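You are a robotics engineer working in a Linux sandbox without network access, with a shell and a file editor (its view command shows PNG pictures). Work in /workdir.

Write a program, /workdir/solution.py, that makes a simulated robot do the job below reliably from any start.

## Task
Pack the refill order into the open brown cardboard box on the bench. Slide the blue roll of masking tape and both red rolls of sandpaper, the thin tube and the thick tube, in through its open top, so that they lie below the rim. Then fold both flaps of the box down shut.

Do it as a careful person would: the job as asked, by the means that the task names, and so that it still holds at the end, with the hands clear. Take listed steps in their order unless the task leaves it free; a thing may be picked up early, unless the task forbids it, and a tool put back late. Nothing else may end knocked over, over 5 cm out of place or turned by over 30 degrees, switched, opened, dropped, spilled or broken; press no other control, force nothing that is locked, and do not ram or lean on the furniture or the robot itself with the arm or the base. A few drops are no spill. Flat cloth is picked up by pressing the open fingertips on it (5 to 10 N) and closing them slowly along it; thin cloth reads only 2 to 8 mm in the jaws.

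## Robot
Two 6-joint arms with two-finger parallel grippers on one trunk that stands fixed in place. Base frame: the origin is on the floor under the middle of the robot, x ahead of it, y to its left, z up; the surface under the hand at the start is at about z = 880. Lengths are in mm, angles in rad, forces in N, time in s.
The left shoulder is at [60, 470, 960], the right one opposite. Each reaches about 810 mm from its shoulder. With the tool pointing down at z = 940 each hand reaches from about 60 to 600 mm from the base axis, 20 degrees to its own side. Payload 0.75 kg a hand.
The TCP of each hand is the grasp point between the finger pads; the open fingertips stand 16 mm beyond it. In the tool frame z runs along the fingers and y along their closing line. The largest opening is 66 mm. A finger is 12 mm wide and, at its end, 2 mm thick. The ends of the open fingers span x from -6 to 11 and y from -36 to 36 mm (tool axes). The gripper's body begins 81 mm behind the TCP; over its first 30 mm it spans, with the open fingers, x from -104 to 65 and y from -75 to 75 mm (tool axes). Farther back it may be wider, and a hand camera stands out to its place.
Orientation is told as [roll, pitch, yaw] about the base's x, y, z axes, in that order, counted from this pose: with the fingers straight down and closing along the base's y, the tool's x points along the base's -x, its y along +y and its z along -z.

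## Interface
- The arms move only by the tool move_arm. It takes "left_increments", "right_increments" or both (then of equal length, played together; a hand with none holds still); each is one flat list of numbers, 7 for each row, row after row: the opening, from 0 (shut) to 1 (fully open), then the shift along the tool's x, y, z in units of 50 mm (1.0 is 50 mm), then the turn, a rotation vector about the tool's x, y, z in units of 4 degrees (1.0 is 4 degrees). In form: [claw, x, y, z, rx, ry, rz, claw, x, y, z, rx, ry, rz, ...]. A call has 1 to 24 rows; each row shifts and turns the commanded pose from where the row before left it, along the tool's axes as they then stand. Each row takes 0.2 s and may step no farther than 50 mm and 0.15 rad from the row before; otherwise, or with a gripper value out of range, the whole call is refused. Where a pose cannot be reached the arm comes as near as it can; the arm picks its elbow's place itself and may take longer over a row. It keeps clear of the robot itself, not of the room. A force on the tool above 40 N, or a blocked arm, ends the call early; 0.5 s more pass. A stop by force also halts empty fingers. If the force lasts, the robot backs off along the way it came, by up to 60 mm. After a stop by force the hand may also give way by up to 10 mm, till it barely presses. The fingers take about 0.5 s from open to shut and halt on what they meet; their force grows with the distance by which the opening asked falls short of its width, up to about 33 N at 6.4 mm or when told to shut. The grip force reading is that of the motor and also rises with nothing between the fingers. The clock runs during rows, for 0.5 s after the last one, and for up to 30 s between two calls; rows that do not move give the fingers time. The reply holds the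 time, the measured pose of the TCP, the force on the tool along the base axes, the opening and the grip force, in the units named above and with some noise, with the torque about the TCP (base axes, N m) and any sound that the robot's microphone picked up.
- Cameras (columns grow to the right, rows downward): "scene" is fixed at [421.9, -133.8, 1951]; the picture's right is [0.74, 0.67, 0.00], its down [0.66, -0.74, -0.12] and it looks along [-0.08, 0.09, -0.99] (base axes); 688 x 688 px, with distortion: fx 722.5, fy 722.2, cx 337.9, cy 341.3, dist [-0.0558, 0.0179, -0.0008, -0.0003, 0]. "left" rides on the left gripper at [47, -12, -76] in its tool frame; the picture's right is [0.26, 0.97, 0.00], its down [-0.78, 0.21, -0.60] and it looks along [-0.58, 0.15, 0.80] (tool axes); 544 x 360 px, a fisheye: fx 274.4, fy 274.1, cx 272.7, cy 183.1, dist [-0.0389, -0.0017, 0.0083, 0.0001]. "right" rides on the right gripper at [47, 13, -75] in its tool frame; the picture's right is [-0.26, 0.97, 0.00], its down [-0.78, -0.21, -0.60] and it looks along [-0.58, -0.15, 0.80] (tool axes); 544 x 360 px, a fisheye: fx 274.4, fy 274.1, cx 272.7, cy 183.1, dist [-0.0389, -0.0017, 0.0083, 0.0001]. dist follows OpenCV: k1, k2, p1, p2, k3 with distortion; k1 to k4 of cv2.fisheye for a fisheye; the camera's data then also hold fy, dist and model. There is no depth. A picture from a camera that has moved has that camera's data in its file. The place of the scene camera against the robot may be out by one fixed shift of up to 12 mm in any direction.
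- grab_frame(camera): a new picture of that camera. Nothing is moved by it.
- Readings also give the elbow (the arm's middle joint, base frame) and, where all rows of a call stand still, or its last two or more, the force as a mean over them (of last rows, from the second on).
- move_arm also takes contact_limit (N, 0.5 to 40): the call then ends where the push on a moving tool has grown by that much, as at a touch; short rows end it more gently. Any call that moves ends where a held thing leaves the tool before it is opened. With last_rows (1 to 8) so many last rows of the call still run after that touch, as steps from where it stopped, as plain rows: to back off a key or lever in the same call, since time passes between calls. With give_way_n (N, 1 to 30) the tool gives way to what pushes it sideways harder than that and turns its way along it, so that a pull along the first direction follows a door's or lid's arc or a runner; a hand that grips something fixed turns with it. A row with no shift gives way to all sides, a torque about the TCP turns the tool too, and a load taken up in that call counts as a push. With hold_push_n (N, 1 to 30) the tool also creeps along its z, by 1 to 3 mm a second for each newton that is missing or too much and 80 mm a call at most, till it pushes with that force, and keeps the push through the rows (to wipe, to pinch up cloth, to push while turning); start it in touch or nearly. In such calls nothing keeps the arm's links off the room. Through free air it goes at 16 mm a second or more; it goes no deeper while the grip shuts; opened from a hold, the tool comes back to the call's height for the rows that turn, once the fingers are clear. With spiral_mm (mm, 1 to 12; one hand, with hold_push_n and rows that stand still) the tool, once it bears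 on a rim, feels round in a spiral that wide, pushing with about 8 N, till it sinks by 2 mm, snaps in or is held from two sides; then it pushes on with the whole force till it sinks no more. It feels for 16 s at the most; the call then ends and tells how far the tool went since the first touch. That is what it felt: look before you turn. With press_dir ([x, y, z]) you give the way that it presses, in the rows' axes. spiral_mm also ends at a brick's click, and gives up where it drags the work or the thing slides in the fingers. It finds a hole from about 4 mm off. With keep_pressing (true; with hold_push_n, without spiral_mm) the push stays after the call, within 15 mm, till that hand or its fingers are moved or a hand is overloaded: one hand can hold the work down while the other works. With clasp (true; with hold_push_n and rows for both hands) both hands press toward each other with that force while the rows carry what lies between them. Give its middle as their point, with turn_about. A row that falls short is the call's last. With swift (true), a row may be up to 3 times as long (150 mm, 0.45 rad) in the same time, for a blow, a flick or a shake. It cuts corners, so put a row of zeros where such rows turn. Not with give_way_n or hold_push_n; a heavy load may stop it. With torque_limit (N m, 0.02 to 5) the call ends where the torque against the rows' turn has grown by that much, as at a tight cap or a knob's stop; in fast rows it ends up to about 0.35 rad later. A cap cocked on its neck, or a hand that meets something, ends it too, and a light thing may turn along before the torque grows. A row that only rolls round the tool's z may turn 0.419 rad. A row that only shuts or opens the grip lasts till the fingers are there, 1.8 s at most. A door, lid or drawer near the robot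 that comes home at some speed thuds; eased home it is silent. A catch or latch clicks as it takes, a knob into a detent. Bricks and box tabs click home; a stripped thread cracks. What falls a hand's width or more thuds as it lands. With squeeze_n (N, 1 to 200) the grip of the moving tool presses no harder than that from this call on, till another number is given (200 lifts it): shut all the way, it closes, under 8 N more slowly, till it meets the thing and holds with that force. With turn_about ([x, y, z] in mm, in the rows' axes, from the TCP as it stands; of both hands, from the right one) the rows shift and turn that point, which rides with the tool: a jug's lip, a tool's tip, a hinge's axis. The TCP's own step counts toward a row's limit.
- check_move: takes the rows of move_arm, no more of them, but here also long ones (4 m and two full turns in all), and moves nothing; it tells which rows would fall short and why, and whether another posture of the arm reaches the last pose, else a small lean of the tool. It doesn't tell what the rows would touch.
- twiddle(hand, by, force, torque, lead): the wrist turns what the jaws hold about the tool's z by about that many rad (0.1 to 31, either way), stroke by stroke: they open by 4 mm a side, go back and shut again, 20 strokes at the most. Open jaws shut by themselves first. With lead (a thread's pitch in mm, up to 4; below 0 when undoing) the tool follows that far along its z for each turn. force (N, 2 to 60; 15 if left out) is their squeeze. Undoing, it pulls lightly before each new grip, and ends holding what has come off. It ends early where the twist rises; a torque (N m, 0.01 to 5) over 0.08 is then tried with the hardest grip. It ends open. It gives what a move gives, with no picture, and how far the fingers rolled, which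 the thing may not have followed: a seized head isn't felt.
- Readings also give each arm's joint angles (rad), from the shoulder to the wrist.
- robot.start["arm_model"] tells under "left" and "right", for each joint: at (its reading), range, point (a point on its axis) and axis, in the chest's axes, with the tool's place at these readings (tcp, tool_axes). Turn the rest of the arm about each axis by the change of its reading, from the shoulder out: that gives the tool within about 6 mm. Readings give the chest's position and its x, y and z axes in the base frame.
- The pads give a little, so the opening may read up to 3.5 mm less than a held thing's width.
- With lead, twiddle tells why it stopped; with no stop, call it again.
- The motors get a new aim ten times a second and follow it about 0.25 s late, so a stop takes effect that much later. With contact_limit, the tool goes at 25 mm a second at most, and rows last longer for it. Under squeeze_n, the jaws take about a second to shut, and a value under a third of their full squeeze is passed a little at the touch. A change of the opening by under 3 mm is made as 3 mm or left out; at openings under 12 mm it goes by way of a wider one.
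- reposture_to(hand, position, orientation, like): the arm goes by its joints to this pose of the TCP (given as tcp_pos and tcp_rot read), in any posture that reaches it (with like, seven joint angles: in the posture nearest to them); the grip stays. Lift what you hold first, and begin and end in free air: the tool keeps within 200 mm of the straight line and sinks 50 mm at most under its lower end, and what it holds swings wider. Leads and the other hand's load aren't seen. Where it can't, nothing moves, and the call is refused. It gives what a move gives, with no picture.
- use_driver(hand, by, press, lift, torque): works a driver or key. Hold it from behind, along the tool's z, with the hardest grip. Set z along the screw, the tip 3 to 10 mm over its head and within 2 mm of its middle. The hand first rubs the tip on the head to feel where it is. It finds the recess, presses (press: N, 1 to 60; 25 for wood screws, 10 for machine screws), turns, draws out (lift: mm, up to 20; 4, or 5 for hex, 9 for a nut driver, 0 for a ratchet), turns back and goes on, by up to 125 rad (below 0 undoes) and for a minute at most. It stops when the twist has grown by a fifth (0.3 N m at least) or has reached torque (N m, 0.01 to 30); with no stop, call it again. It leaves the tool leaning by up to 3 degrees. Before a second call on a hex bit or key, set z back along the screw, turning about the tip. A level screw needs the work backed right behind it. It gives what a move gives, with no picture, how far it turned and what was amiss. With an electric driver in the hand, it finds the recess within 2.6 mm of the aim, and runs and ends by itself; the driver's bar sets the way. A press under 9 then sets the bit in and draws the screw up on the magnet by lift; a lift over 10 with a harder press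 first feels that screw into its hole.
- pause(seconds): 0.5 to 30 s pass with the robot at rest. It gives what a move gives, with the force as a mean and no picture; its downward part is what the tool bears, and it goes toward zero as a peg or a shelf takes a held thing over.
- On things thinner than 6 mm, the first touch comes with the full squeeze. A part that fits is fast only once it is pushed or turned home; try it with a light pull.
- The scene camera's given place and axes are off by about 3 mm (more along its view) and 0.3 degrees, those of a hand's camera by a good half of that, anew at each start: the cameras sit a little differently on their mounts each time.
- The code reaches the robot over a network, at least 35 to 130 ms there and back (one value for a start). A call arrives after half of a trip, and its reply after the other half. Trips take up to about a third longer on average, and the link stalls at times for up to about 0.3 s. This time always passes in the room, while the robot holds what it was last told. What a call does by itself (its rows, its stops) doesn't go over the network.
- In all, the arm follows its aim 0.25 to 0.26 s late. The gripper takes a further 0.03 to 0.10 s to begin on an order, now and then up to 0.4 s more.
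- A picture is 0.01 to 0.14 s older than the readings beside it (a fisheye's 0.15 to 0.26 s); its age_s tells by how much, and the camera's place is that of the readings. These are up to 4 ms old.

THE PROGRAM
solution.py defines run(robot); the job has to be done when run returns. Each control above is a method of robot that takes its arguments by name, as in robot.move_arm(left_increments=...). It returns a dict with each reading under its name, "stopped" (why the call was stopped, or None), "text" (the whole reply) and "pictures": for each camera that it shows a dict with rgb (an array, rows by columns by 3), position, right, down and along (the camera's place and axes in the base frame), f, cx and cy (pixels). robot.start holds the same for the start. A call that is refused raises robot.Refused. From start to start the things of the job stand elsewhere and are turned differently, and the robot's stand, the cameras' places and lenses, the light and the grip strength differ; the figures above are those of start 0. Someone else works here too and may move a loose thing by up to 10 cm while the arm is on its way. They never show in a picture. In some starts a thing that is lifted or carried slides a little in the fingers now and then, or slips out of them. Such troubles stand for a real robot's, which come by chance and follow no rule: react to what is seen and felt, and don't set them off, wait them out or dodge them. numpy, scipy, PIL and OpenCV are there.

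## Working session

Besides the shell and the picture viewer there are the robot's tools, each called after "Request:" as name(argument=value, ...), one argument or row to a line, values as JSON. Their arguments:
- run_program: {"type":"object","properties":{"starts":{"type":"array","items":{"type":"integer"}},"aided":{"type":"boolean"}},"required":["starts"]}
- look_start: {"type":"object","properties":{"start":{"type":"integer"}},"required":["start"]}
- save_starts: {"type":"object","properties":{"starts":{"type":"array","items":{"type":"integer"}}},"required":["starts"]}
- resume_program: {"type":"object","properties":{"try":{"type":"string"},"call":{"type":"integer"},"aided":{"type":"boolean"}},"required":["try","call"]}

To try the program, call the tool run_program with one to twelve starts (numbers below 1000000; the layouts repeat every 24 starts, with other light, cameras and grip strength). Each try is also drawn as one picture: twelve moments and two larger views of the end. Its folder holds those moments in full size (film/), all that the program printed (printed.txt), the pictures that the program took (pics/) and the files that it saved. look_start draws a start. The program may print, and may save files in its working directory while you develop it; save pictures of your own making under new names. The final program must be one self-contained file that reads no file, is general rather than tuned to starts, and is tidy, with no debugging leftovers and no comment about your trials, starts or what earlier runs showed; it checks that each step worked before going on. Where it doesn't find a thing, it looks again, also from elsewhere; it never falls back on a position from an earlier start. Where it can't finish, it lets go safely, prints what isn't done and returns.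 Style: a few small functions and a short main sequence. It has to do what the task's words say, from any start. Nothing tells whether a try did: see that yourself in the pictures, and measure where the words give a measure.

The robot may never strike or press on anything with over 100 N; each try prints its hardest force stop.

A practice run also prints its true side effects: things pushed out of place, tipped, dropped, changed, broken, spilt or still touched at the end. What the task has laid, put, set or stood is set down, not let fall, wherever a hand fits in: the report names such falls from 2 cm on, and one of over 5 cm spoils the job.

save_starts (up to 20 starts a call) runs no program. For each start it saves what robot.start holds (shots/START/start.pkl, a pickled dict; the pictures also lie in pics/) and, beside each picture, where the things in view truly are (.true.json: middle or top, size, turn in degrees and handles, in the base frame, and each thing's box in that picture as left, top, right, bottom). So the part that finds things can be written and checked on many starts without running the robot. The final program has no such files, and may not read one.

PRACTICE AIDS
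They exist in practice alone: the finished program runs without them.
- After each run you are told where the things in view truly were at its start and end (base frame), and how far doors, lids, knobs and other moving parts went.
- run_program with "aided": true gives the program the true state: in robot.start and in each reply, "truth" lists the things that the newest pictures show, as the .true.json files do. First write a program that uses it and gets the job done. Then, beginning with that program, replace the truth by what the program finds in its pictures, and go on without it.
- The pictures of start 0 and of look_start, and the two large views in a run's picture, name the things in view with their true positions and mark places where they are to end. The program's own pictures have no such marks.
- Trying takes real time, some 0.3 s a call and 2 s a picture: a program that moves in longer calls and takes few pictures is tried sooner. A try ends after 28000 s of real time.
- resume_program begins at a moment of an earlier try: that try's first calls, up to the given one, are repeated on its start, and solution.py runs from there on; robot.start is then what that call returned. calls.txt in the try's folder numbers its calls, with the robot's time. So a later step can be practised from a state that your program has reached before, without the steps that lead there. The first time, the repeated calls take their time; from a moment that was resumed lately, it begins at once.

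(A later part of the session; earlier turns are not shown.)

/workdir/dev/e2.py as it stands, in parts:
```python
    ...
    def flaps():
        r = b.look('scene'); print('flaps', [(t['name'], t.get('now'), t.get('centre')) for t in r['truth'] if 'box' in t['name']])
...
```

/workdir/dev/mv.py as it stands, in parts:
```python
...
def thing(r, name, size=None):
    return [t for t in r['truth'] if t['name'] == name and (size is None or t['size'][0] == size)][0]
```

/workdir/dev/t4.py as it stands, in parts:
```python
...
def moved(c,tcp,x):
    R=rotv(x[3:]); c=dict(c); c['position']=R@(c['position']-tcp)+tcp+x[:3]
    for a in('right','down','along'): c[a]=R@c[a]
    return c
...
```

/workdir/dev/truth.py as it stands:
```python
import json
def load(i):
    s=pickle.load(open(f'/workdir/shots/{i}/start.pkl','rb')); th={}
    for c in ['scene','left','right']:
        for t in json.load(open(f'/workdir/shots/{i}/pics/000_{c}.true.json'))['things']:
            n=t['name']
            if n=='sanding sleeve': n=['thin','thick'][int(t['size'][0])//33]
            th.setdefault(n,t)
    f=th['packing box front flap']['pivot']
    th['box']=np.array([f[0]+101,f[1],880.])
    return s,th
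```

View /workdir/dev/z.png

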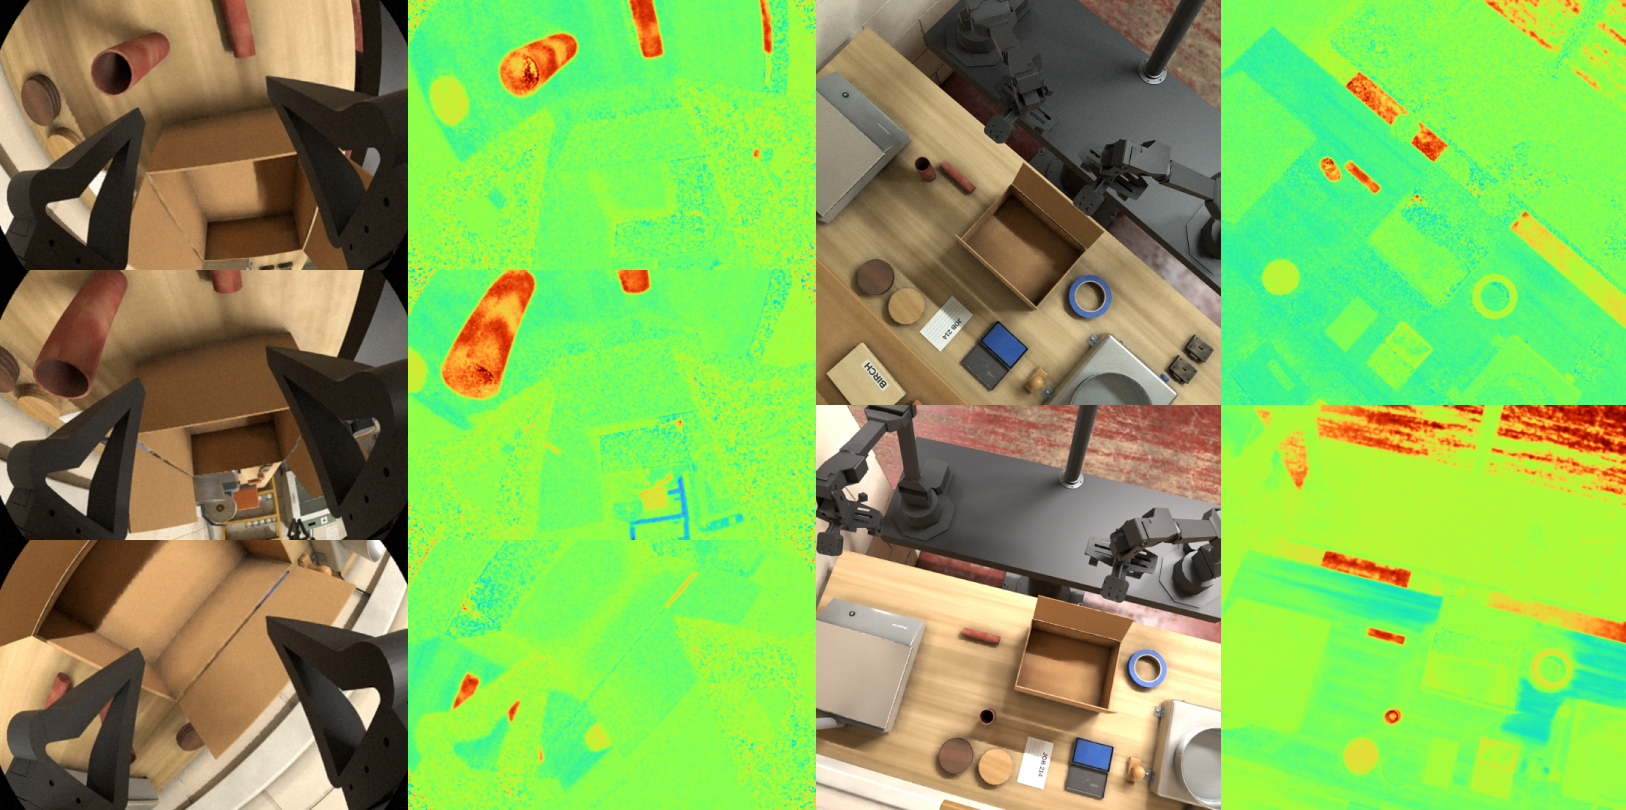

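```bash
cd /workdir; mkdir -p src; cat > src/1_geometry.py <<'EOF'
"""Pack the tape roll and both sanding sleeves into the cardboard box, then fold its flaps shut.

The scene camera finds the box, the things and the clutter. Each arm measures its own joint errors
by looking at the box. Grasps, set-downs and paths are searched for against a model of the hand,
and the hand camera checks each of them from close by. Lengths are in mm, angles in rad, and
poses are 4 x 4 matrices in the base frame.
"""
from dataclasses import dataclass, replace

import cv2
import numpy as np
from scipy import ndimage
from scipy.spatial.transform import Rotation

BENCH = 880.0
HALF_X, HALF_Y, RIM, WALL, FLAP = 100.0, 130.0, 100.0, 3.5, 100.0
FRONT, BACK = 0, 1
X, Y, Z = 0, 1, 2
RNG = np.random.default_rng(0)


class Setback(Exception):
    """A step did not work out; the robot has to look again before it goes on."""


# ------------------------------------------------------------------ geometry

def turn(axis, angle):
    angle = np.asarray(angle, float)
    i, j = (axis + 1) % 3, (axis + 2) % 3
    pose = np.tile(np.eye(4), angle.shape + (1, 1))
    pose[..., i, i] = pose[..., j, j] = np.cos(angle)
    pose[..., j, i], pose[..., i, j] = np.sin(angle), -np.sin(angle)
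    return pose


def shift(x=0.0, y=0.0, z=0.0):
    offset = np.stack(np.broadcast_arrays(x, y, z), -1)
    pose = np.tile(np.eye(4), offset.shape[:-1] + (1, 1))
    pose[..., :3, 3] = offset
    return pose


def nudge(step):
    """The pose of a shift and a rotation vector, six numbers."""
    pose = shift(step[..., 0], step[..., 1], step[..., 2])
    pose[..., :3, :3] = Rotation.from_rotvec(step[..., 3:]).as_matrix()
    return pose


def step_between(start, end):
    """The shift and rotation vector from one pose to another, in the axes of the first."""
    change = inverse(start) @ end
    return np.concatenate([origin(change), Rotation.from_matrix(change[..., :3, :3]).as_rotvec()], -1)


def inverse(pose):
    return np.linalg.inv(pose)


def origin(pose):
    return pose[..., :3, 3]


def carry(pose, points):
    return points @ np.swapaxes(pose[..., :3, :3], -1, -2) + origin(pose)[..., None, :]


def length(vectors):
    return np.sqrt(np.einsum('...i,...i', vectors, vectors))


def block_distance(*beyond):
    """Signed distance from a block, given how far a point lies beyond it along each axis."""
    outside = np.sqrt(sum(np.maximum(b, 0) ** 2 for b in beyond))
    return outside + np.minimum(np.maximum.reduce(beyond), 0)


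def search(score, samples, rounds=10, elite=30, brood=12, bounds=(-np.inf, np.inf)):
    """Evolve the samples toward the highest score(samples, progress); returns the best and its score."""
    jitter = samples.std(0)
    for progress in np.linspace(0, 1, rounds):
        values = score(samples, progress)
        order = np.argsort(-values)[:elite]
        best, value = samples[order], values[order[0]]
        count = len(best) * brood
        drift = (best[RNG.integers(len(best), size=count)] - best[RNG.integers(len(best), size=count)])
        noise = RNG.normal(size=drift.shape) * jitter * 0.25 * 0.04 ** progress
        children = np.repeat(best, brood, 0) + drift * RNG.uniform(0, 0.7, (count, 1)) + noise
        samples = np.clip(np.vstack([best, children]), *bounds)
    return best[0], value


def search_within(score, low, high, count=3000, **options):
    samples = RNG.uniform(low, high, (count, len(low)))
    return search(lambda x, _: score(x), samples, bounds=(low, high), **options)


# ------------------------------------------------------------------ the box and the things

@dataclass(frozen=True)
class Box:
    """Its pose lies in the middle of its bottom, x toward the back flap; shut flaps are at angle 0."""
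    pose: np.ndarray
    flaps: tuple

    def hinge(self, flap, angle=None):
        """A flap's axes in the box's: x runs from the hinge to the free edge, z out of its outer face."""
        angle = self.flaps[flap] if angle is None else angle
        return turn(Z, np.pi * flap) @ shift(-HALF_X - 1, 0, RIM + 2) @ turn(Y, -angle)

    def panels(self):
        """The walls and flaps as (pose in the box's axes, half sizes)."""
        inset = WALL / 2
        walls = [(shift(s * (HALF_X - inset), 0, RIM / 2), (inset, HALF_Y, RIM / 2)) for s in (-1, 1)]
        walls += [(shift(0, s * (HALF_Y - inset), RIM / 2), (HALF_X, inset, RIM / 2)) for s in (-1, 1)]
        return walls + [(self.hinge(f) @ shift(FLAP / 2), (FLAP / 2, HALF_Y, 1.0)) for f in (FRONT, BACK)]

    def hides(self, points, eye):
        hidden = np.zeros(points.shape[:-1], bool)
        for pose, half in self.panels():
            local = inverse(self.pose @ pose)
            start = carry(local, points)
            way = carry(local, eye[None]) - start + 1e-9
            middle, reach = -start / way, np.abs((np.array(half) - 0.3) / way)
            enter, leave = (middle - reach).max(-1), (middle + reach).min(-1)
            hidden |= (enter < leave) & (enter > 0) & (enter < 1)
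        return hidden

    def wall_distance(self, points):
        x, y, z = np.moveaxis(carry(inverse(self.pose), points), -1, 0)
        ring = block_distance(np.abs(x) - HALF_X + WALL / 2, np.abs(y) - HALF_Y + WALL / 2)
        return block_distance(np.abs(ring) - WALL / 2, z - RIM)

    def flap_distance(self, flap, points):
        x, y, z = np.moveaxis(carry(inverse(self.pose @ self.hinge(flap)), points), -1, 0)
        return block_distance(np.abs(x - FLAP / 2) - FLAP / 2, np.abs(y) - HALF_Y, np.abs(z) - 1.5)

    def distance(self, points):
        return np.minimum.reduce([self.wall_distance(points)] + [self.flap_distance(f, points) for f in (FRONT, BACK)])

    def body_edges(self):
        edges = []
        for inset in (0.0, WALL):
            corners = np.array([[1, 1], [1, -1], [-1, -1], [-1, 1]]) * [HALF_X - inset, HALF_Y - inset]
            for a, b in zip(corners, np.roll(corners, 1, 0)):
                edges += [([*a, inset], [*b, inset]), ([*a, RIM], [*b, RIM]), ([*a, inset], [*a, RIM])]
        return carry(self.pose, np.array(edges))

    def flap_edges(self, flap):
        corners = np.array([[3, -1, 0], [FLAP, -1, 0], [FLAP, 1, 0], [3, 1, 0]]) * [1, HALF_Y, 1]
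        return carry(self.pose @ self.hinge(flap), np.stack([corners[:-1], corners[1:]], 1))

    def edges(self):
        return np.concatenate([self.body_edges(), self.flap_edges(FRONT), self.flap_edges(BACK)])

    def with_flap(self, flap, angle):
        return replace(self, flaps=tuple(angle if f == flap else self.flaps[f] for f in (FRONT, BACK)))


@dataclass(frozen=True)
class Thing:
    """A round thing; its pose lies in its middle, z along its axis. The jaws close on its width."""
    name: str
    colour: str
    radius: float
    height: float
    width: float
    squeeze: float

    @property
    def is_ring(self):
        return self.width < self.radius

    def distance(self, pose, points):
        x, y, z = np.moveaxis(carry(inverse(pose), points), -1, 0)
        out = np.hypot(x, y) - self.radius
        if self.is_ring:
            out = np.abs(out + self.width / 2) - self.width / 2
        return block_distance(out, np.abs(z) - self.height / 2)

    def extent(self, pose, direction):
        """How far it reaches from its middle along a unit direction."""
        along = np.abs(pose[..., :3, Z] @ direction)
        return along * self.height / 2 + np.sqrt(np.maximum(1 - along ** 2, 0)) * self.radius

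    def resting(self, x, y, yaw, lying, floor=BENCH):
        level = floor + (self.radius if lying else self.height / 2)
        return shift(x, y, level) @ turn(Z, yaw) @ turn(Y, np.pi / 2 * lying)

    def balls(self):
        """Spheres (x, y, z, radius) that fill it."""
        if self.is_ring:
            around, size = np.linspace(0, 2 * np.pi, 16, endpoint=False), self.height / 2
            return np.array([[(self.radius - size) * np.cos(a), (self.radius - size) * np.sin(a), 0, size]
                             for a in around])
        end = self.height / 2 - self.radius / 2
        return np.array([[0, 0, z, self.radius] for z in np.linspace(-end, end, 7)])


TAPE = Thing('the roll of masking tape', 'blue', 56.0, 25.0, 18.0, 25.0)
THIN = Thing('the thin sandpaper tube', 'red', 13.0, 115.0, 26.0, 14.0)
THICK = Thing('the thick sandpaper tube', 'red', 20.0, 115.0, 40.0, 14.0)
THINGS = (TAPE, THIN, THICK)


EOF
cat > src/2_vision.py <<'EOF'
# ------------------------------------------------------------------ pictures

class View:
    """A picture, its camera's pose and the colour maps that the fits work on."""

    def __init__(self, picture, correction=np.eye(4)):
        self.picture = picture
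        axes = np.array([picture['right'], picture['down'], picture['along']]).T
        self.pose = shift(*picture['position'])
        self.pose[:3, :3] = Rotation.from_matrix(axes).as_matrix()
        self.pose = correction @ self.pose
        smooth = cv2.GaussianBlur(picture['rgb'].astype(np.float32), (0, 0), 1.0)
        self.logs = np.log(smooth + 10)
        red, green, blue = np.moveaxis(self.logs, -1, 0)
        self.yellow = green - blue
        self.maps = {'red': np.clip((red - green - 0.8 * self.yellow - 0.03) / 0.3, 0, 1),
                     'blue': np.clip((blue - red + 0.25) / 0.7, 0, 1)}
        self.warm = cv2.GaussianBlur(red - blue, (0, 0), 1.0)
        self.robot = (np.abs(self.warm) < 0.22) & (smooth.max(-1) < 105)

    @property
    def eye(self):
        return origin(self.pose)

    def pixels(self, points):
        x, y, z = np.moveaxis(carry(inverse(self.pose), points), -1, 0)
        k = self.picture['dist']
        if self.picture['model'] == 'fisheye':
            off = np.hypot(x, y) + 1e-9
            angle = np.arctan2(off, z)
            scale = angle * np.polyval([k[3], k[2], k[1], k[0], 1], angle ** 2) / off
            u, v = x * scale, y * scale
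        else:
            x, y = x / z, y / z
            off = x * x + y * y
            scale = np.polyval([k[4], k[1], k[0], 1], off)
            u = x * scale + 2 * k[2] * x * y + k[3] * (off + 2 * x * x)
            v = y * scale + 2 * k[3] * x * y + k[2] * (off + 2 * y * y)
        return np.stack([self.picture['f'] * u + self.picture['cx'], self.picture['fy'] * v + self.picture['cy']], -1)

    def edge_field(self):
        """Edge directions as doubled angles, near unit length on any clear edge, none on the robot."""
        gx, gy = cv2.Sobel(self.logs, -1, 1, 0) / 8, cv2.Sobel(self.logs, -1, 0, 1) / 8
        xx, xy, yy = (gx * gx).mean(-1), (gx * gy).mean(-1), (gy * gy).mean(-1)
        weight = self.clear() / (cv2.dilate(xx + yy, np.ones((5, 5))) + 0.02 ** 2)
        return np.dstack([(xx - yy) * weight, 2 * xy * weight])

    def clear(self):
        solid = cv2.morphologyEx(self.robot.astype(np.float32), cv2.MORPH_OPEN, np.ones((5, 5)))
        return 1 - cv2.dilate(solid, np.ones((7, 7)))


def sample(image, pixels):
    """The image's values at pixels of any shape; zero outside it."""
    flat = pixels.reshape(-1, 2).astype(np.float32)
    grid = np.pad(flat, ((0, -len(flat) % 1000), (0, 0))).reshape(-1, 1000, 2)
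    values = cv2.remap(image, grid, None, cv2.INTER_LINEAR)
    return values.reshape((-1,) + image.shape[2:])[:len(flat)].reshape(pixels.shape[:-1] + image.shape[2:])


def across(vectors):
    return np.stack([-vectors[..., 1], vectors[..., 0]], -1) / (length(vectors)[..., None] + 1e-9)


# ------------------------------------------------------------------ finding the box

def edge_points(edges, spacing=8.0):
    """Points along the edges, and for each the step to the next."""
    points, steps = [], []
    for a, b in edges:
        count = max(1, int(length(b - a) / spacing))
        points.append(np.linspace(a, b, 2 * count + 1)[1::2])
        steps.append(np.tile((b - a) / count, (count, 1)))
    return np.vstack(points), np.vstack(steps)


def seen_edge_points(view, box, edges):
    """The edge points that the box does not hide, with their normals and weights in the picture."""
    points, steps = edge_points(edges)
    seen = ~box.hides(points + 4 * (view.eye - points) / length(view.eye - points)[:, None], view.eye)
    points, steps = points[seen], steps[seen]
    along = view.pixels(points + steps / 2) - view.pixels(points - steps / 2)
    return points, across(along), np.minimum(length(along) / 8, 1.5)


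def edge_strength(field, pixels, normals):
    value = sample(field, pixels)
    u, v = normals[..., 0], normals[..., 1]
    return value[..., 0] * (u * u - v * v) + value[..., 1] * 2 * u * v


def blurred(field, blur):
    return cv2.GaussianBlur(field, (0, 0), blur) * np.float32(np.hypot(1, blur))


def fit_box(view, box, motion, covariance):
    """The parameters for which motion(parameters) lays the box's edges on those of the picture.

    Also returns the information that the picture holds on them and the share of edges matched.
    """
    points, normals, weights = seen_edge_points(view, box, box.edges())
    field, prior, size = view.edge_field(), inverse(covariance), len(covariance)

    def pixels(parameters):
        return view.pixels(carry(motion(parameters), points))

    def score(parameters, progress):
        strength = edge_strength(blurred(field, 6 * 0.2 ** progress), pixels(parameters), normals)
        return strength @ weights - 0.4 * np.sum(parameters @ prior * parameters, 1)

    best, _ = search(score, RNG.multivariate_normal(np.zeros(size), covariance, 2000), rounds=9)
    field, offsets = blurred(field, 0.7), np.arange(-3, 3.1, 0.25)
    for _ in range(5):
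        now = pixels(best)
        slopes = np.sum((pixels(best + 1e-3 * np.eye(size)) - now) * normals, -1).T / 1e-3
        profile = edge_strength(field, now + offsets[:, None, None] * normals, normals)
        miss = offsets[np.argmax(profile - 0.03 * offsets[:, None] ** 2, 0)]
        trust = weights * np.clip(profile.max(0), 0, 1) / (1 + miss ** 2)
        information = slopes.T * trust @ slopes / 4
        best = best + np.linalg.solve(information + prior, slopes.T @ (trust * miss) / 4 - prior @ best)
    in_view = weights * sample(view.clear(), now)
    return best, information, in_view @ ((profile.max(0) > 0.3) & (np.abs(miss) < 2)) / (in_view.sum() + 10)


def fit_flaps(view, box, angles=np.radians(np.arange(0, 181, 2))):
    field = blurred(view.edge_field(), 1.2)

    def support(flap, angle):
        tried = box.with_flap(flap, angle)
        points, normals, weights = seen_edge_points(view, tried, tried.flap_edges(flap))
        return (np.minimum(edge_strength(field, view.pixels(points), normals), 1) - 0.2) @ weights

    for flap in (FRONT, BACK):
        box = box.with_flap(flap, max(angles, key=lambda angle: support(flap, angle)))
    return box


def slid(box, change):
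    return box.pose @ shift(change[..., 0], change[..., 1]) @ turn(Z, change[..., 2])


def settle_box(view, box, spread=(6.0, 6.0, 0.04)):
    """The box slid along the bench to where the picture shows it, and the share of edges matched."""
    change, _, share = fit_box(view, box, lambda c: slid(box, c) @ inverse(box.pose), np.diag(spread) ** 2)
    return replace(box, pose=slid(box, change)), share


def rim_candidates(view, count=4):
    """Poses anywhere on the bench at which the picture shows a rectangle like the rim."""
    level = Box(np.eye(4), (0.0, 0.0))
    points, steps = edge_points(level.body_edges()[1:12:3], 20.0)
    field = blurred(view.edge_field(), 3.0)
    x, y = (grid.ravel() for grid in np.mgrid[360:760:8, -350:350:8])
    found = []
    for yaw in np.radians(np.arange(-90, 90, 5)):
        poses = shift(x, y, BENCH) @ turn(Z, yaw)
        middle = poses[len(poses) // 2 + 40]
        normals = across(view.pixels(carry(middle, points + steps)) - view.pixels(carry(middle, points)))
        strength = np.minimum(edge_strength(field, view.pixels(carry(poses, points)), normals), 0.8).mean(1)
        found += [(strength[i], poses[i]) for i in np.argsort(-strength)[:60]]
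    poses = []
    for _, pose in sorted(found, key=lambda entry: -entry[0]):
        if all(length(origin(pose) - origin(other)) > 20 for other in poses):
            poses.append(pose)
    return poses[:count]


def find_box(view):
    """The box that fits the scene picture best, and the share of its edges matched."""
    fits = []
    for pose in rim_candidates(view):
        box, _ = settle_box(view, Box(pose, (np.pi / 2, np.pi / 2)))
        fits.append(settle_box(view, fit_flaps(view, box)))
    box, share = max(fits, key=lambda fit: fit[1])
    return fit_flaps(view, box), share


# ------------------------------------------------------------------ finding the things

def outline(thing, poses, eye, count=12):
    """Points round the silhouettes of the thing at many poses, as seen from the eye."""
    x, y, z = np.moveaxis(carry(inverse(poses), eye[None]), -1, 0)
    toward, tangent = np.arctan2(y, x), np.arccos(np.minimum(thing.radius / (np.hypot(x, y) + 1e-9), 1))
    part = np.arange(count) / count
    angles, levels = [], []
    for end in (1, -1):
        sweep = np.where(end * z > thing.height / 2, 2 * (tangent - np.pi), 2 * tangent)
        angles += [toward + end * (sweep * part - tangent), toward + end * tangent + 0 * part]
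        levels += [end + 0 * part, end * (1 - 2 * part)]
    angles, levels = np.concatenate(angles, -1), np.concatenate(levels) * thing.height / 2
    ring = thing.radius * np.cos(angles), thing.radius * np.sin(angles), levels + 0 * angles
    return carry(poses, np.stack(ring, -1))


def outline_match(view, box, thing, poses, reach):
    """For each pose, the shares of its outline that part the thing's colour from others, and in view."""
    points = outline(thing, poses, view.eye)
    corners = view.pixels(points)
    sides = np.roll(corners, -1, 1) - corners
    middles, inward = corners + sides / 2, across(sides)
    inward *= np.sign(np.sum(inward * (middles.mean(1, keepdims=True) - middles), (1, 2)))[:, None, None]
    weights = length(sides) / length(sides).sum(1, keepdims=True) * ~box.hides(points, view.eye)
    colour = view.maps[thing.colour]
    in_view = np.maximum(colour > 0.5, ~view.robot).astype(np.float32)
    layers = np.dstack([colour, in_view])
    matched = visible = 0
    for pixels in (reach, 2 * reach):
        inner, outer = sample(layers, middles + pixels * inward), sample(layers, middles - pixels * inward)
        known = weights * inner[..., 1] * outer[..., 1] / 2
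        matched, visible = matched + np.sum(known * (inner - outer)[..., 0], 1), visible + known.sum(1)
    return matched, visible


def fit_thing(view, box, thing, posed, samples, cost=lambda parameters: 0, reach=8.0):
    """The pose posed(parameters) whose outline fits the picture best, and how well, from 0 to 1."""
    def score(parameters, progress):
        matched, visible = outline_match(view, box, thing, posed(parameters), reach * (1.2 / reach) ** progress)
        return matched - 0.25 * visible - cost(parameters)

    best, _ = search(score, samples, rounds=12, elite=20)
    pose = posed(best[None])
    matched, visible = outline_match(view, box, thing, pose, 2.0)
    return pose[0], matched[0] / max(visible[0], 0.3)


def find_thing(view, box, thing):
    """Where on the bench or in the box the thing rests, upright or lying; None if it is not seen."""
    grid = np.mgrid[270:850:4, -620:620:4].reshape(2, -1).T
    fits = []
    for lying in (False, True):
        places = origin(thing.resting(*grid.T, 0.0, lying))
        spots = grid[sample(view.maps[thing.colour], view.pixels(places)) > 0.8]
        if len(spots) < 5:
            continue
        spread = thing.radius if thing.is_ring else 5.0
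        samples = np.column_stack([RNG.choice(spots, 5000) + RNG.uniform(-spread, spread, (5000, 2)),
                                   RNG.uniform(0, np.pi, 5000)]) / [1, 1, 1]
        fits.append(fit_thing(view, box, thing, lambda p: thing.resting(*p.T, lying), samples, reach=3.0))
    pose, quality = max(fits, key=lambda fit: fit[1], default=(None, 0))
    return pose, quality


EOF
cat > dev/t7.py <<'EOF'
import sys,time,pickle,glob
exec(open('src/1_geometry.py').read()+open('src/2_vision.py').read()); exec(open('dev/truth.py').read())
for i in map(int,sys.argv[1:]):
    s,t=load(i); t0=time.time()
    v=View(s['pictures']['scene']); box,share=find_box(v); t1=time.time()
    e=origin(box.pose)-t['box']
    out=f"{i} box {e[:2].round(1)} yaw {np.degrees(np.arctan2(box.pose[1,0],box.pose[0,0])):.1f} fl {np.degrees(box.flaps).round()} sh {share:.2f} |"
    for th,n in zip(THINGS,('masking tape','thin','thick')):
        p,q=find_thing(v,box,th)
        out+=f" {(origin(p)-t[n]['centre']-e).round().astype(int)} {q:.2f}"
    print(out,'%.1f %.1f'%(t1-t0,time.time()-t1))
EOF
export OMP_NUM_THREADS=1; (python3 dev/t7.py 0 1 2 3 4 5 6 7 8 9 > /tmp/a &  python3 dev/t7.py 10 11 12 13 14 15 16 17 18 19 >/tmp/b; wait); cat /tmp/a /tmp/b
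```

```text
0 box [ 4.1 -9.3] yaw 0.6 fl [114.  88.] sh 0.71 | [-2  0  0] 0.98 [1 0 0] 0.91 [1 2 0] 0.79 4.3 2.8
1 box [0.  0.5] yaw -0.2 fl [98. 96.] sh 0.65 | [-7  1  0] 0.95 [-5  0  0] 0.93 [-5  1  0] 0.83 4.2 2.8
2 box [-7.4 -4.2] yaw -0.2 fl [114. 140.] sh 0.74 | [1 1 0] 0.98 [ 0 -1  0] 0.87 [2 2 0] 0.66 4.1 2.9
3 box [-7.8  5.6] yaw -0.1 fl [114.  88.] sh 0.80 | [0 3 0] 0.98 [0 2 0] 0.93 [0 3 0] 0.85 4.2 2.8
4 box [-3.1  6.4] yaw -0.3 fl [114.  88.] sh 0.68 | [-1  2  0] 0.96 [-2 -1  0] 0.90 [-3 -1  0] 0.80 4.0 2.8
5 box [ -3.  -12.2] yaw 0.0 fl [0. 2.] sh 0.76 | [-1  3  0] 0.96 [-1  0  0] 0.91 [0 3 0] 0.83 4.2 2.9
6 box [ -4.6 -10.8] yaw -0.1 fl [132. 152.] sh 0.74 | [1 3 0] 0.93 [-1  0  0] 0.95 [-1  0  0] 0.90 3.9 2.9
7 box [-12.7  -6.3] yaw -0.2 fl [114.  88.] sh 0.68 | [0 1 0] 0.96 [0 0 0] 0.90 [1 2 0] 0.81 3.8 2.5
8 box [-1.  -8.9] yaw 0.4 fl [146.   0.] sh 0.60 | [-2  1  0] 0.98 [ 1 -1  0] 0.95 [1 0 0] 0.83 3.6 2.5
9 box [-7.1 -2.7] yaw -0.5 fl [114.  88.] sh 0.75 | [2 3 0] 0.99 [-3  5  0] 0.93 [-3  5  0] 0.80 3.6 2.3
10 box [-0.9 -6.4] yaw 0.0 fl [114.  98.] sh 0.69 | [ 0 15  0] 0.99 [ 0 13  0] 0.87 [ 2 13  0] 0.87 4.3 2.8
11 box [ -1.9 -12.4] yaw 0.0 fl [114.  90.] sh 0.80 | [1 2 0] 0.99 [0 1 0] 0.92 [0 2 0] 0.81 4.4 2.8
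12 box [-4.7 -9.4] yaw 0.1 fl [114.  90.] sh 0.76 | [1 0 0] 0.98 [ 1 -4  0] 0.86 [1 2 0] 0.65 4.3 2.7
13 box [ 5.3 -1.1] yaw 0.1 fl [122.  82.] sh 0.73 | [-12   2   0] 0.97 [-12   2   0] 0.92 [-12   3   0] 0.82 3.9 2.7
14 box [ -3.5 -17.2] yaw 0.4 fl [64. 94.] sh 0.66 | [ 0 17  0] 0.98 [ 0 16  0] 0.94 [ 0 18  0] 0.87 3.6 2.8
15 box [ 4.5 -9. ] yaw 0.0 fl [106.  90.] sh 0.73 | [0 3 0] 0.98 [-1 -3  0] 0.89 [ 1 -2  0] 0.77 4.4 2.8
16 box [ -0.5 -15.3] yaw -0.4 fl [114.  90.] sh 0.70 | [ 1 28  0] 0.98 [ 0 24  0] 0.91 [ 1 23  0] 0.78 4.1 2.8
17 box [ -6.7 -28.9] yaw 0.1 fl [90. 90.] sh 0.61 | [-1 26  0] 0.98 [ 1 22  0] 0.95 [ 2 24  0] 0.87 3.8 2.5
18 box [0.8 1.2] yaw 0.1 fl [90. 88.] sh 0.79 | [-1  0  0] 0.97 [-1  0  0] 0.96 [0 1 0] 0.90 3.7 2.4
19 box [ 7.6 -8.5] yaw -0.0 fl [118.  90.] sh 0.83 | [-1  2  0] 0.97 [-1  1  0] 0.92 [-1  3  0] 0.81 3.5 2.4
```

```bash
cd /workdir; cat > dev/t8.py <<'EOF'
import sys,time,pickle,glob
exec(open('src/1_geometry.py').read()+open('src/2_vision.py').read()); exec(open('dev/truth.py').read())
ims=[]
for i in map(int,sys.argv[1:]):
    s,t=load(i)
    v=View(s['pictures']['scene']); box,share=find_box(v)
    c=v.pixels(t['box'][None]+[0,0,80])[0].astype(int)
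    M=np.array([[1.4,0,245-1.4*c[0]],[0,1.4,245-1.4*c[1]]])
    im=cv2.warpAffine(v.picture['rgb'][:,:,::-1],M,(490,490),flags=cv2.INTER_CUBIC)
    f=cv2.warpAffine(length(v.edge_field()),M,(490,490)); f=cv2.cvtColor(np.clip(f*255,0,255).astype(np.uint8),cv2.COLOR_GRAY2BGR)
    for u in v.pixels(seen_edge_points(v,box,box.edges())[0]):
        cv2.circle(f,tuple((M@[*u,1]).round().astype(int).tolist()),1,(0,0,255),-1)
    ims.append(np.vstack([im,f]))
cv2.imwrite('dev/z.png',np.hstack(ims))
EOF
python3 dev/t8.py 1 10 14 16
```

```text
(no output)
```

View /workdir/dev/z.png

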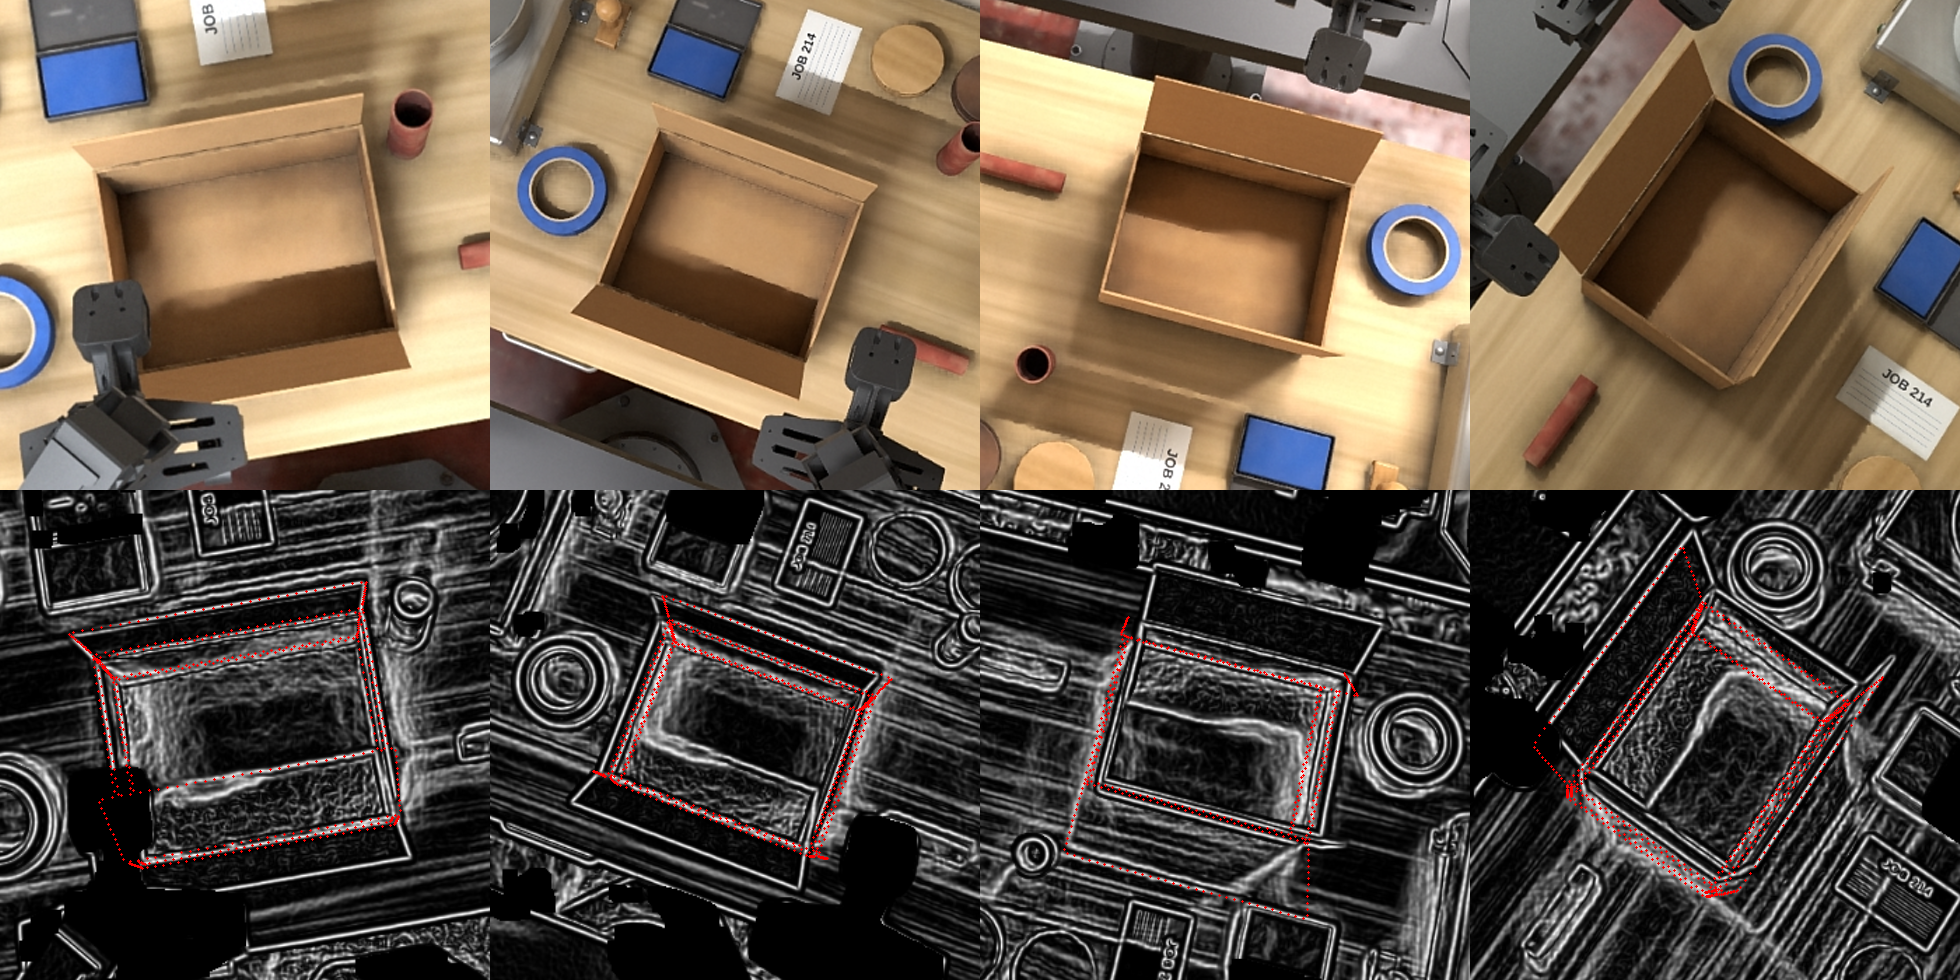

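```bash
cd /workdir; python3 - <<'EOF'
s=open('src/2_vision.py').read()
a=s.index("    def edge_field(self):"); b=s.index("def sample(")
s=s[:a]+'''    @cached_property
    def clear(self):
        solid = cv2.morphologyEx(self.robot.astype(np.float32), cv2.MORPH_OPEN, np.ones((5, 5)))
        return 1 - cv2.dilate(solid, np.ones((7, 7)))

    @cached_property
    def edge_distances(self):
        """For each of some directions, how far every pixel is from a sharp edge that runs that way."""
        red, green, _ = np.moveaxis(self.logs, -1, 0)
        hue = cv2.GaussianBlur(red - green - 0.8 * self.yellow, (0, 0), 1.0)
        layers = np.dstack([self.logs, 5 * hue * np.clip(green - 3.8, 0, 1)])
        layers -= cv2.GaussianBlur(layers, (0, 0), 4.0)
        gx, gy = cv2.Sobel(layers, -1, 1, 0) / 8, cv2.Sobel(layers, -1, 0, 1) / 8
        tensor = cv2.GaussianBlur(np.dstack([(gx * gx - gy * gy).mean(-1), (2 * gx * gy).mean(-1)]), (0, 0), 0.8)
        strength, angle = np.sqrt(length(tensor)), np.arctan2(tensor[..., 1], tensor[..., 0]) / 2
        grid = np.moveaxis(np.indices(angle.shape)[::-1], 0, -1)
        normal = np.dstack([np.cos(angle), np.sin(angle)])
        crest = np.maximum(sample(strength, grid + normal), sample(strength, grid - normal))
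        edge = (strength >= crest) & (strength > 0.012) & (self.clear > 0)
        maps = []
        for direction in np.arange(DIRECTIONS) * np.pi / DIRECTIONS:
            chosen = (edge & (np.abs(np.cos(angle - direction)) > 0.975)).astype(np.uint8)
            _, labels, stats, _ = cv2.connectedComponentsWithStats(chosen)
            chosen[stats[labels, cv2.CC_STAT_AREA] < 7] = 0
            maps.append(np.pad(cv2.distanceTransform(1 - chosen, cv2.DIST_L2, 5), 1, constant_values=99))
        return np.minimum(maps, 99)

    def edge_distance(self, pixels, normals):
        maps = self.edge_distances
        direction = np.round(np.arctan2(normals[..., 1], normals[..., 0]) / np.pi * DIRECTIONS) % DIRECTIONS
        u, v = np.clip(pixels[..., 0] + 1, 0, maps.shape[2] - 1), np.clip(pixels[..., 1] + 1, 0, maps.shape[1] - 1)
        return sample(maps.reshape(-1, maps.shape[2]), np.stack([u, v + direction * maps.shape[1]], -1))


'''+s[b:]
a=s.index("def edge_strength("); b=s.index("def slid(")
s=s[:a]+'''def closeness(distance, tolerance):
    return 1 / (1 + (distance / tolerance) ** 2)


def fit_box(view, box, edges, motion, covariance):
    """The parameters for which motion(parameters) lays the box's edges on those of the picture.

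    Also returns the information that the picture holds on them and the share of edges matched.
    """
    points, normals, weights = seen_edge_points(view, box, edges)
    prior, size = inverse(covariance), len(covariance)

    def pixels(parameters):
        return view.pixels(carry(motion(parameters), points))

    def score(parameters, progress):
        near = closeness(view.edge_distance(pixels(parameters), normals), 6 * 0.25 ** progress)
        return near @ weights - 0.4 * np.sum(parameters @ prior * parameters, 1)

    best, _ = search(score, RNG.multivariate_normal(np.zeros(size), covariance, 3000), rounds=10)
    for _ in range(8):
        now = pixels(best)
        slopes = np.sum((pixels(best + 1e-3 * np.eye(size)) - now) * normals, -1).T / 1e-3
        behind, here, ahead = (view.edge_distance(now + side * normals, normals) for side in (-1, 0, 1))
        miss = np.maximum(here, 1) * (behind - ahead) / 2
        trust = weights * closeness(here, 1.5) ** 2 / 4
        information = slopes.T * trust @ slopes
        best = best + np.linalg.solve(information + prior, slopes.T @ (trust * miss) - prior @ best)
    in_view = weights * sample(view.clear, now)
    return best, information, in_view @ closeness(here, 2.0) / (in_view.sum() + 10)


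def flap_support(view, box, flap):
    """How well the flap's own outline lies on edges, with no edges running across its face."""
    points, normals, weights = seen_edge_points(view, box, box.flap_edges(flap))
    pixels = view.pixels(points)
    body = view.pixels(edge_points(box.body_edges()[1:12:3], 2.0)[0])
    weights = weights * sample(view.clear, pixels) * (length(pixels[:, None] - body).min(1) > 3)
    support = weights @ (closeness(view.edge_distance(pixels, normals), 1.5) - 0.3)
    lines = np.array([[[x, -HALF_Y + 10, 0], [x, HALF_Y - 10, 0]] for x in np.linspace(10, FLAP - 8, 12)])
    points, normals, weights = seen_edge_points(view, box, carry(box.pose @ box.hinge(flap), lines))
    inner = view.pixels(points)
    weights = weights * (length(inner[:, None] - np.vstack([body, pixels])).min(1) > 5)
    return support - 0.3 * weights @ (view.edge_distance(inner, normals) < 1.5)


def fit_flaps(views, box, angles=np.radians(np.arange(0, 181, 2))):
    for flap in (FRONT, BACK):
        tried = [box.with_flap(flap, angle) for angle in angles]
        box = max(tried, key=lambda b: sum(flap_support(view, b, flap) for view in views))
    return box


'''+s[b:]
a=s.index("def settle_box("); b=s.index("# ------------------------------------------------------------------ finding the things")
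s=s[:a]+'''def settle_box(view, box, edges, spread=(6.0, 6.0, 0.04)):
    """The box slid along the bench to where the picture shows it, and the share of edges matched."""
    change, _, share = fit_box(view, box, edges, lambda c: slid(box, c) @ inverse(box.pose), np.diag(spread) ** 2)
    return replace(box, pose=slid(box, change)), share


def rim_candidates(view, count=4):
    """Poses anywhere on the bench at which the picture shows a rectangle like the rim."""
    points, steps = edge_points(Box(np.eye(4), (0.0, 0.0)).body_edges()[1:12:3], 20.0)
    x, y = np.mgrid[360:760:8, -350:350:8].reshape(2, -1)
    found = []
    for yaw in np.radians(np.arange(-90, 90, 4)):
        poses = shift(x, y, BENCH) @ turn(Z, yaw)
        middle = shift(x.mean(), y.mean(), BENCH) @ turn(Z, yaw)
        normals = across(view.pixels(carry(middle, points + steps)) - view.pixels(carry(middle, points)))
        support = closeness(view.edge_distance(view.pixels(carry(poses, points)), normals), 4.0).mean(1)
        found += [(support[i], poses[i]) for i in np.argsort(-support)[:60]]
    poses = []
    for _, pose in sorted(found, key=lambda entry: -entry[0]):
        if all(length(origin(pose) - origin(other)) > 14 for other in poses):
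            poses.append(pose)
    return poses[:count]


def find_box(view):
    """The box that fits the scene picture best, and the share of its edges matched."""
    fits = []
    for pose in rim_candidates(view):
        box = Box(pose, (np.pi, np.pi))
        box = fit_flaps([view], settle_box(view, box, box.body_edges()[1::3], (3.0, 3.0, 0.03))[0])
        fits.append(settle_box(view, box, box.edges()))
    box, share = max(fits, key=lambda fit: fit[1])
    return fit_flaps([view], box), share


'''+s[b:]
s=s.replace("# ------------------------------------------------------------------ pictures\n","# ------------------------------------------------------------------ pictures\n\nDIRECTIONS = 18\n\n")
open('src/2_vision.py','w').write(s)
g=open('src/1_geometry.py').read().replace("from dataclasses import dataclass, replace\n","from dataclasses import dataclass, replace\nfrom functools import cached_property\n")
open('src/1_geometry.py','w').write(g)
t=open('dev/t8.py').read().replace("length(v.edge_field())","(v.edge_distances.min(0)[1:-1,1:-1]<.5).astype(np.float32)")
open('dev/t8.py','w').write(t)
EOF
export OMP_NUM_THREADS=1; (python3 dev/t7.py 0 1 2 3 4 5 6 7 8 9 > /tmp/a &  python3 dev/t7.py 10 11 12 13 14 15 16 17 18 19 >/tmp/b; wait); cat /tmp/a /tmp/b
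```

```text
0 box [ 3.8 -9. ] yaw 0.7 fl [114.  88.] sh 0.69 | [-2  0  0] 0.98 [1 0 0] 0.90 [1 2 0] 0.80 11.2 2.7
1 box [-5.5  1.2] yaw 0.1 fl [114.  88.] sh 0.66 | [-1  0  0] 0.95 [ 1 -1  0] 0.92 [0 1 0] 0.83 11.4 3.0
2 box [-6.8 -3.4] yaw -0.1 fl [114.  86.] sh 0.66 | [0 0 0] 0.98 [ 0 -2  0] 0.87 [0 0 0] 0.68 11.2 2.7
3 box [-9.2  4.4] yaw -0.1 fl [112.  90.] sh 0.63 | [2 4 0] 0.98 [2 3 0] 0.93 [1 4 0] 0.85 10.8 2.7
4 box [-3.2  6.4] yaw 0.1 fl [114.  88.] sh 0.65 | [-1  1  0] 0.97 [-2 -1  0] 0.90 [-3 -1  0] 0.80 10.4 2.7
5 box [ -5.  -10.7] yaw 0.1 fl [112.  90.] sh 0.68 | [1 1 0] 0.96 [ 2 -1  0] 0.91 [2 1 0] 0.83 10.5 2.7
6 box [ -5.2 -11.5] yaw -0.5 fl [114.  90.] sh 0.62 | [2 3 0] 0.93 [0 1 0] 0.95 [0 1 0] 0.90 10.7 2.6
7 box [-13.6  -5.8] yaw 0.1 fl [112.  90.] sh 0.61 | [1 1 0] 0.96 [ 1 -1  0] 0.90 [2 1 0] 0.80 8.1 2.0
8 box [-0.5 -8.7] yaw 0.2 fl [114. 100.] sh 0.68 | [-2  1  0] 0.98 [ 1 -2  0] 0.95 [1 0 0] 0.83 7.9 2.0
9 box [-7.4 -1.6] yaw -0.5 fl [114.  88.] sh 0.63 | [2 2 0] 0.99 [-2  3  0] 0.93 [-2  4  0] 0.80 7.9 2.0
10 box [0.9 5.4] yaw 0.2 fl [116.  88.] sh 0.63 | [-1  3  0] 0.99 [-1  1  0] 0.88 [0 1 0] 0.87 11.1 2.7
11 box [ -2.2 -11.9] yaw -0.0 fl [114.  90.] sh 0.58 | [1 2 0] 0.99 [0 1 0] 0.92 [1 1 0] 0.81 11.5 2.9
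12 box [-6.1 -9.3] yaw -0.1 fl [114.  90.] sh 0.63 | [2 0 0] 0.98 [ 2 -4  0] 0.86 [2 2 0] 0.65 11.8 2.7
13 box [ 4.8 -2.4] yaw -0.0 fl [122.  70.] sh 0.57 | [-12   3   0] 0.97 [-11   3   0] 0.92 [-11   4   0] 0.82 11.1 2.6
14 box [-3.2 -3.4] yaw -0.1 fl [116.  86.] sh 0.71 | [-1  3  0] 0.98 [0 2 0] 0.94 [-1  4  0] 0.87 10.2 2.7
15 box [ 6.7 -9. ] yaw 0.0 fl [116.  88.] sh 0.64 | [-2  2  0] 0.98 [-3 -2  0] 0.89 [-1 -2  0] 0.77 11.1 2.7
16 box [-0.8  9.8] yaw -0.1 fl [114.  90.] sh 0.64 | [1 3 0] 0.98 [ 1 -1  0] 0.91 [ 1 -2  0] 0.78 10.9 2.4
17 box [-4.9 -4.5] yaw 0.0 fl [114.  88.] sh 0.58 | [-2  1  0] 0.98 [-1 -2  0] 0.95 [1 0 0] 0.87 8.3 2.0
18 box [0.1 1.7] yaw 0.1 fl [114.  88.] sh 0.69 | [0 0 0] 0.97 [ 1 -1  0] 0.96 [0 0 0] 0.90 7.8 1.9
19 box [ 6.8 -8.6] yaw 0.3 fl [112.  86.] sh 0.62 | [0 2 0] 0.97 [0 1 0] 0.91 [0 4 0] 0.81 7.6 1.9
```

```bash
cd /workdir; export OMP_NUM_THREADS=1; python3 dev/t8.py 13 8 11 & python3 -m cProfile -s tottime dev/t7.py 0 | head -22 | cut -c1-130; wait
```

```text
0 box [ 3.8 -9. ] yaw 0.7 fl [114.  88.] sh 0.69 | [-2  0  0] 0.98 [1 0 0] 0.90 [1 2 0] 0.80 10.0 2.0
         6437059 function calls (6403663 primitive calls) in 12.463 seconds

   Ordered by: internal time

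   ncalls  tottime  percall  cumtime  percall filename:lineno(function)
      910    1.968    0.002    6.518    0.007 <string>:350(flap_support)
    46731    1.464    0.000    1.464    0.000 {method 'reduce' of 'numpy.ufunc' objects}
   279620    1.427    0.000    1.427    0.000 {built-in method numpy._core._multiarray_umath.c_einsum}
    32931    0.991    0.000    1.053    0.000 <string>:66(carry)
   279620    0.854    0.000    2.491    0.000 <string>:70(length)
     6813    0.482    0.000    1.327    0.000 <string>:235(pixels)
     1906    0.480    0.000    2.632    0.001 <string>:120(hides)
   257290    0.313    0.000    1.416    0.000 <string>:394(<genexpr>)
     3375    0.252    0.000    0.252    0.000 {remap}
        1    0.235    0.235    0.362    0.362 <string>:256(edge_distances)
    18370    0.235    0.000    0.373    0.000 function_base.py:26(linspace)
    29364    0.223    0.000    0.245    0.000 shape_base.py:380(stack)
   547761    0.137    0.000    0.137    0.000 <string>:62(origin)
  1398100    0.136    0.000    0.136    0.000 einsumfunc.py:1049(_einsum_dispatcher)
     6813    0.129    0.000    0.169    0.000 _polynomial_impl.py:711(polyval)
    18543    0.128    0.000    0.262    0.000 _linalg.py:557(inv)
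```

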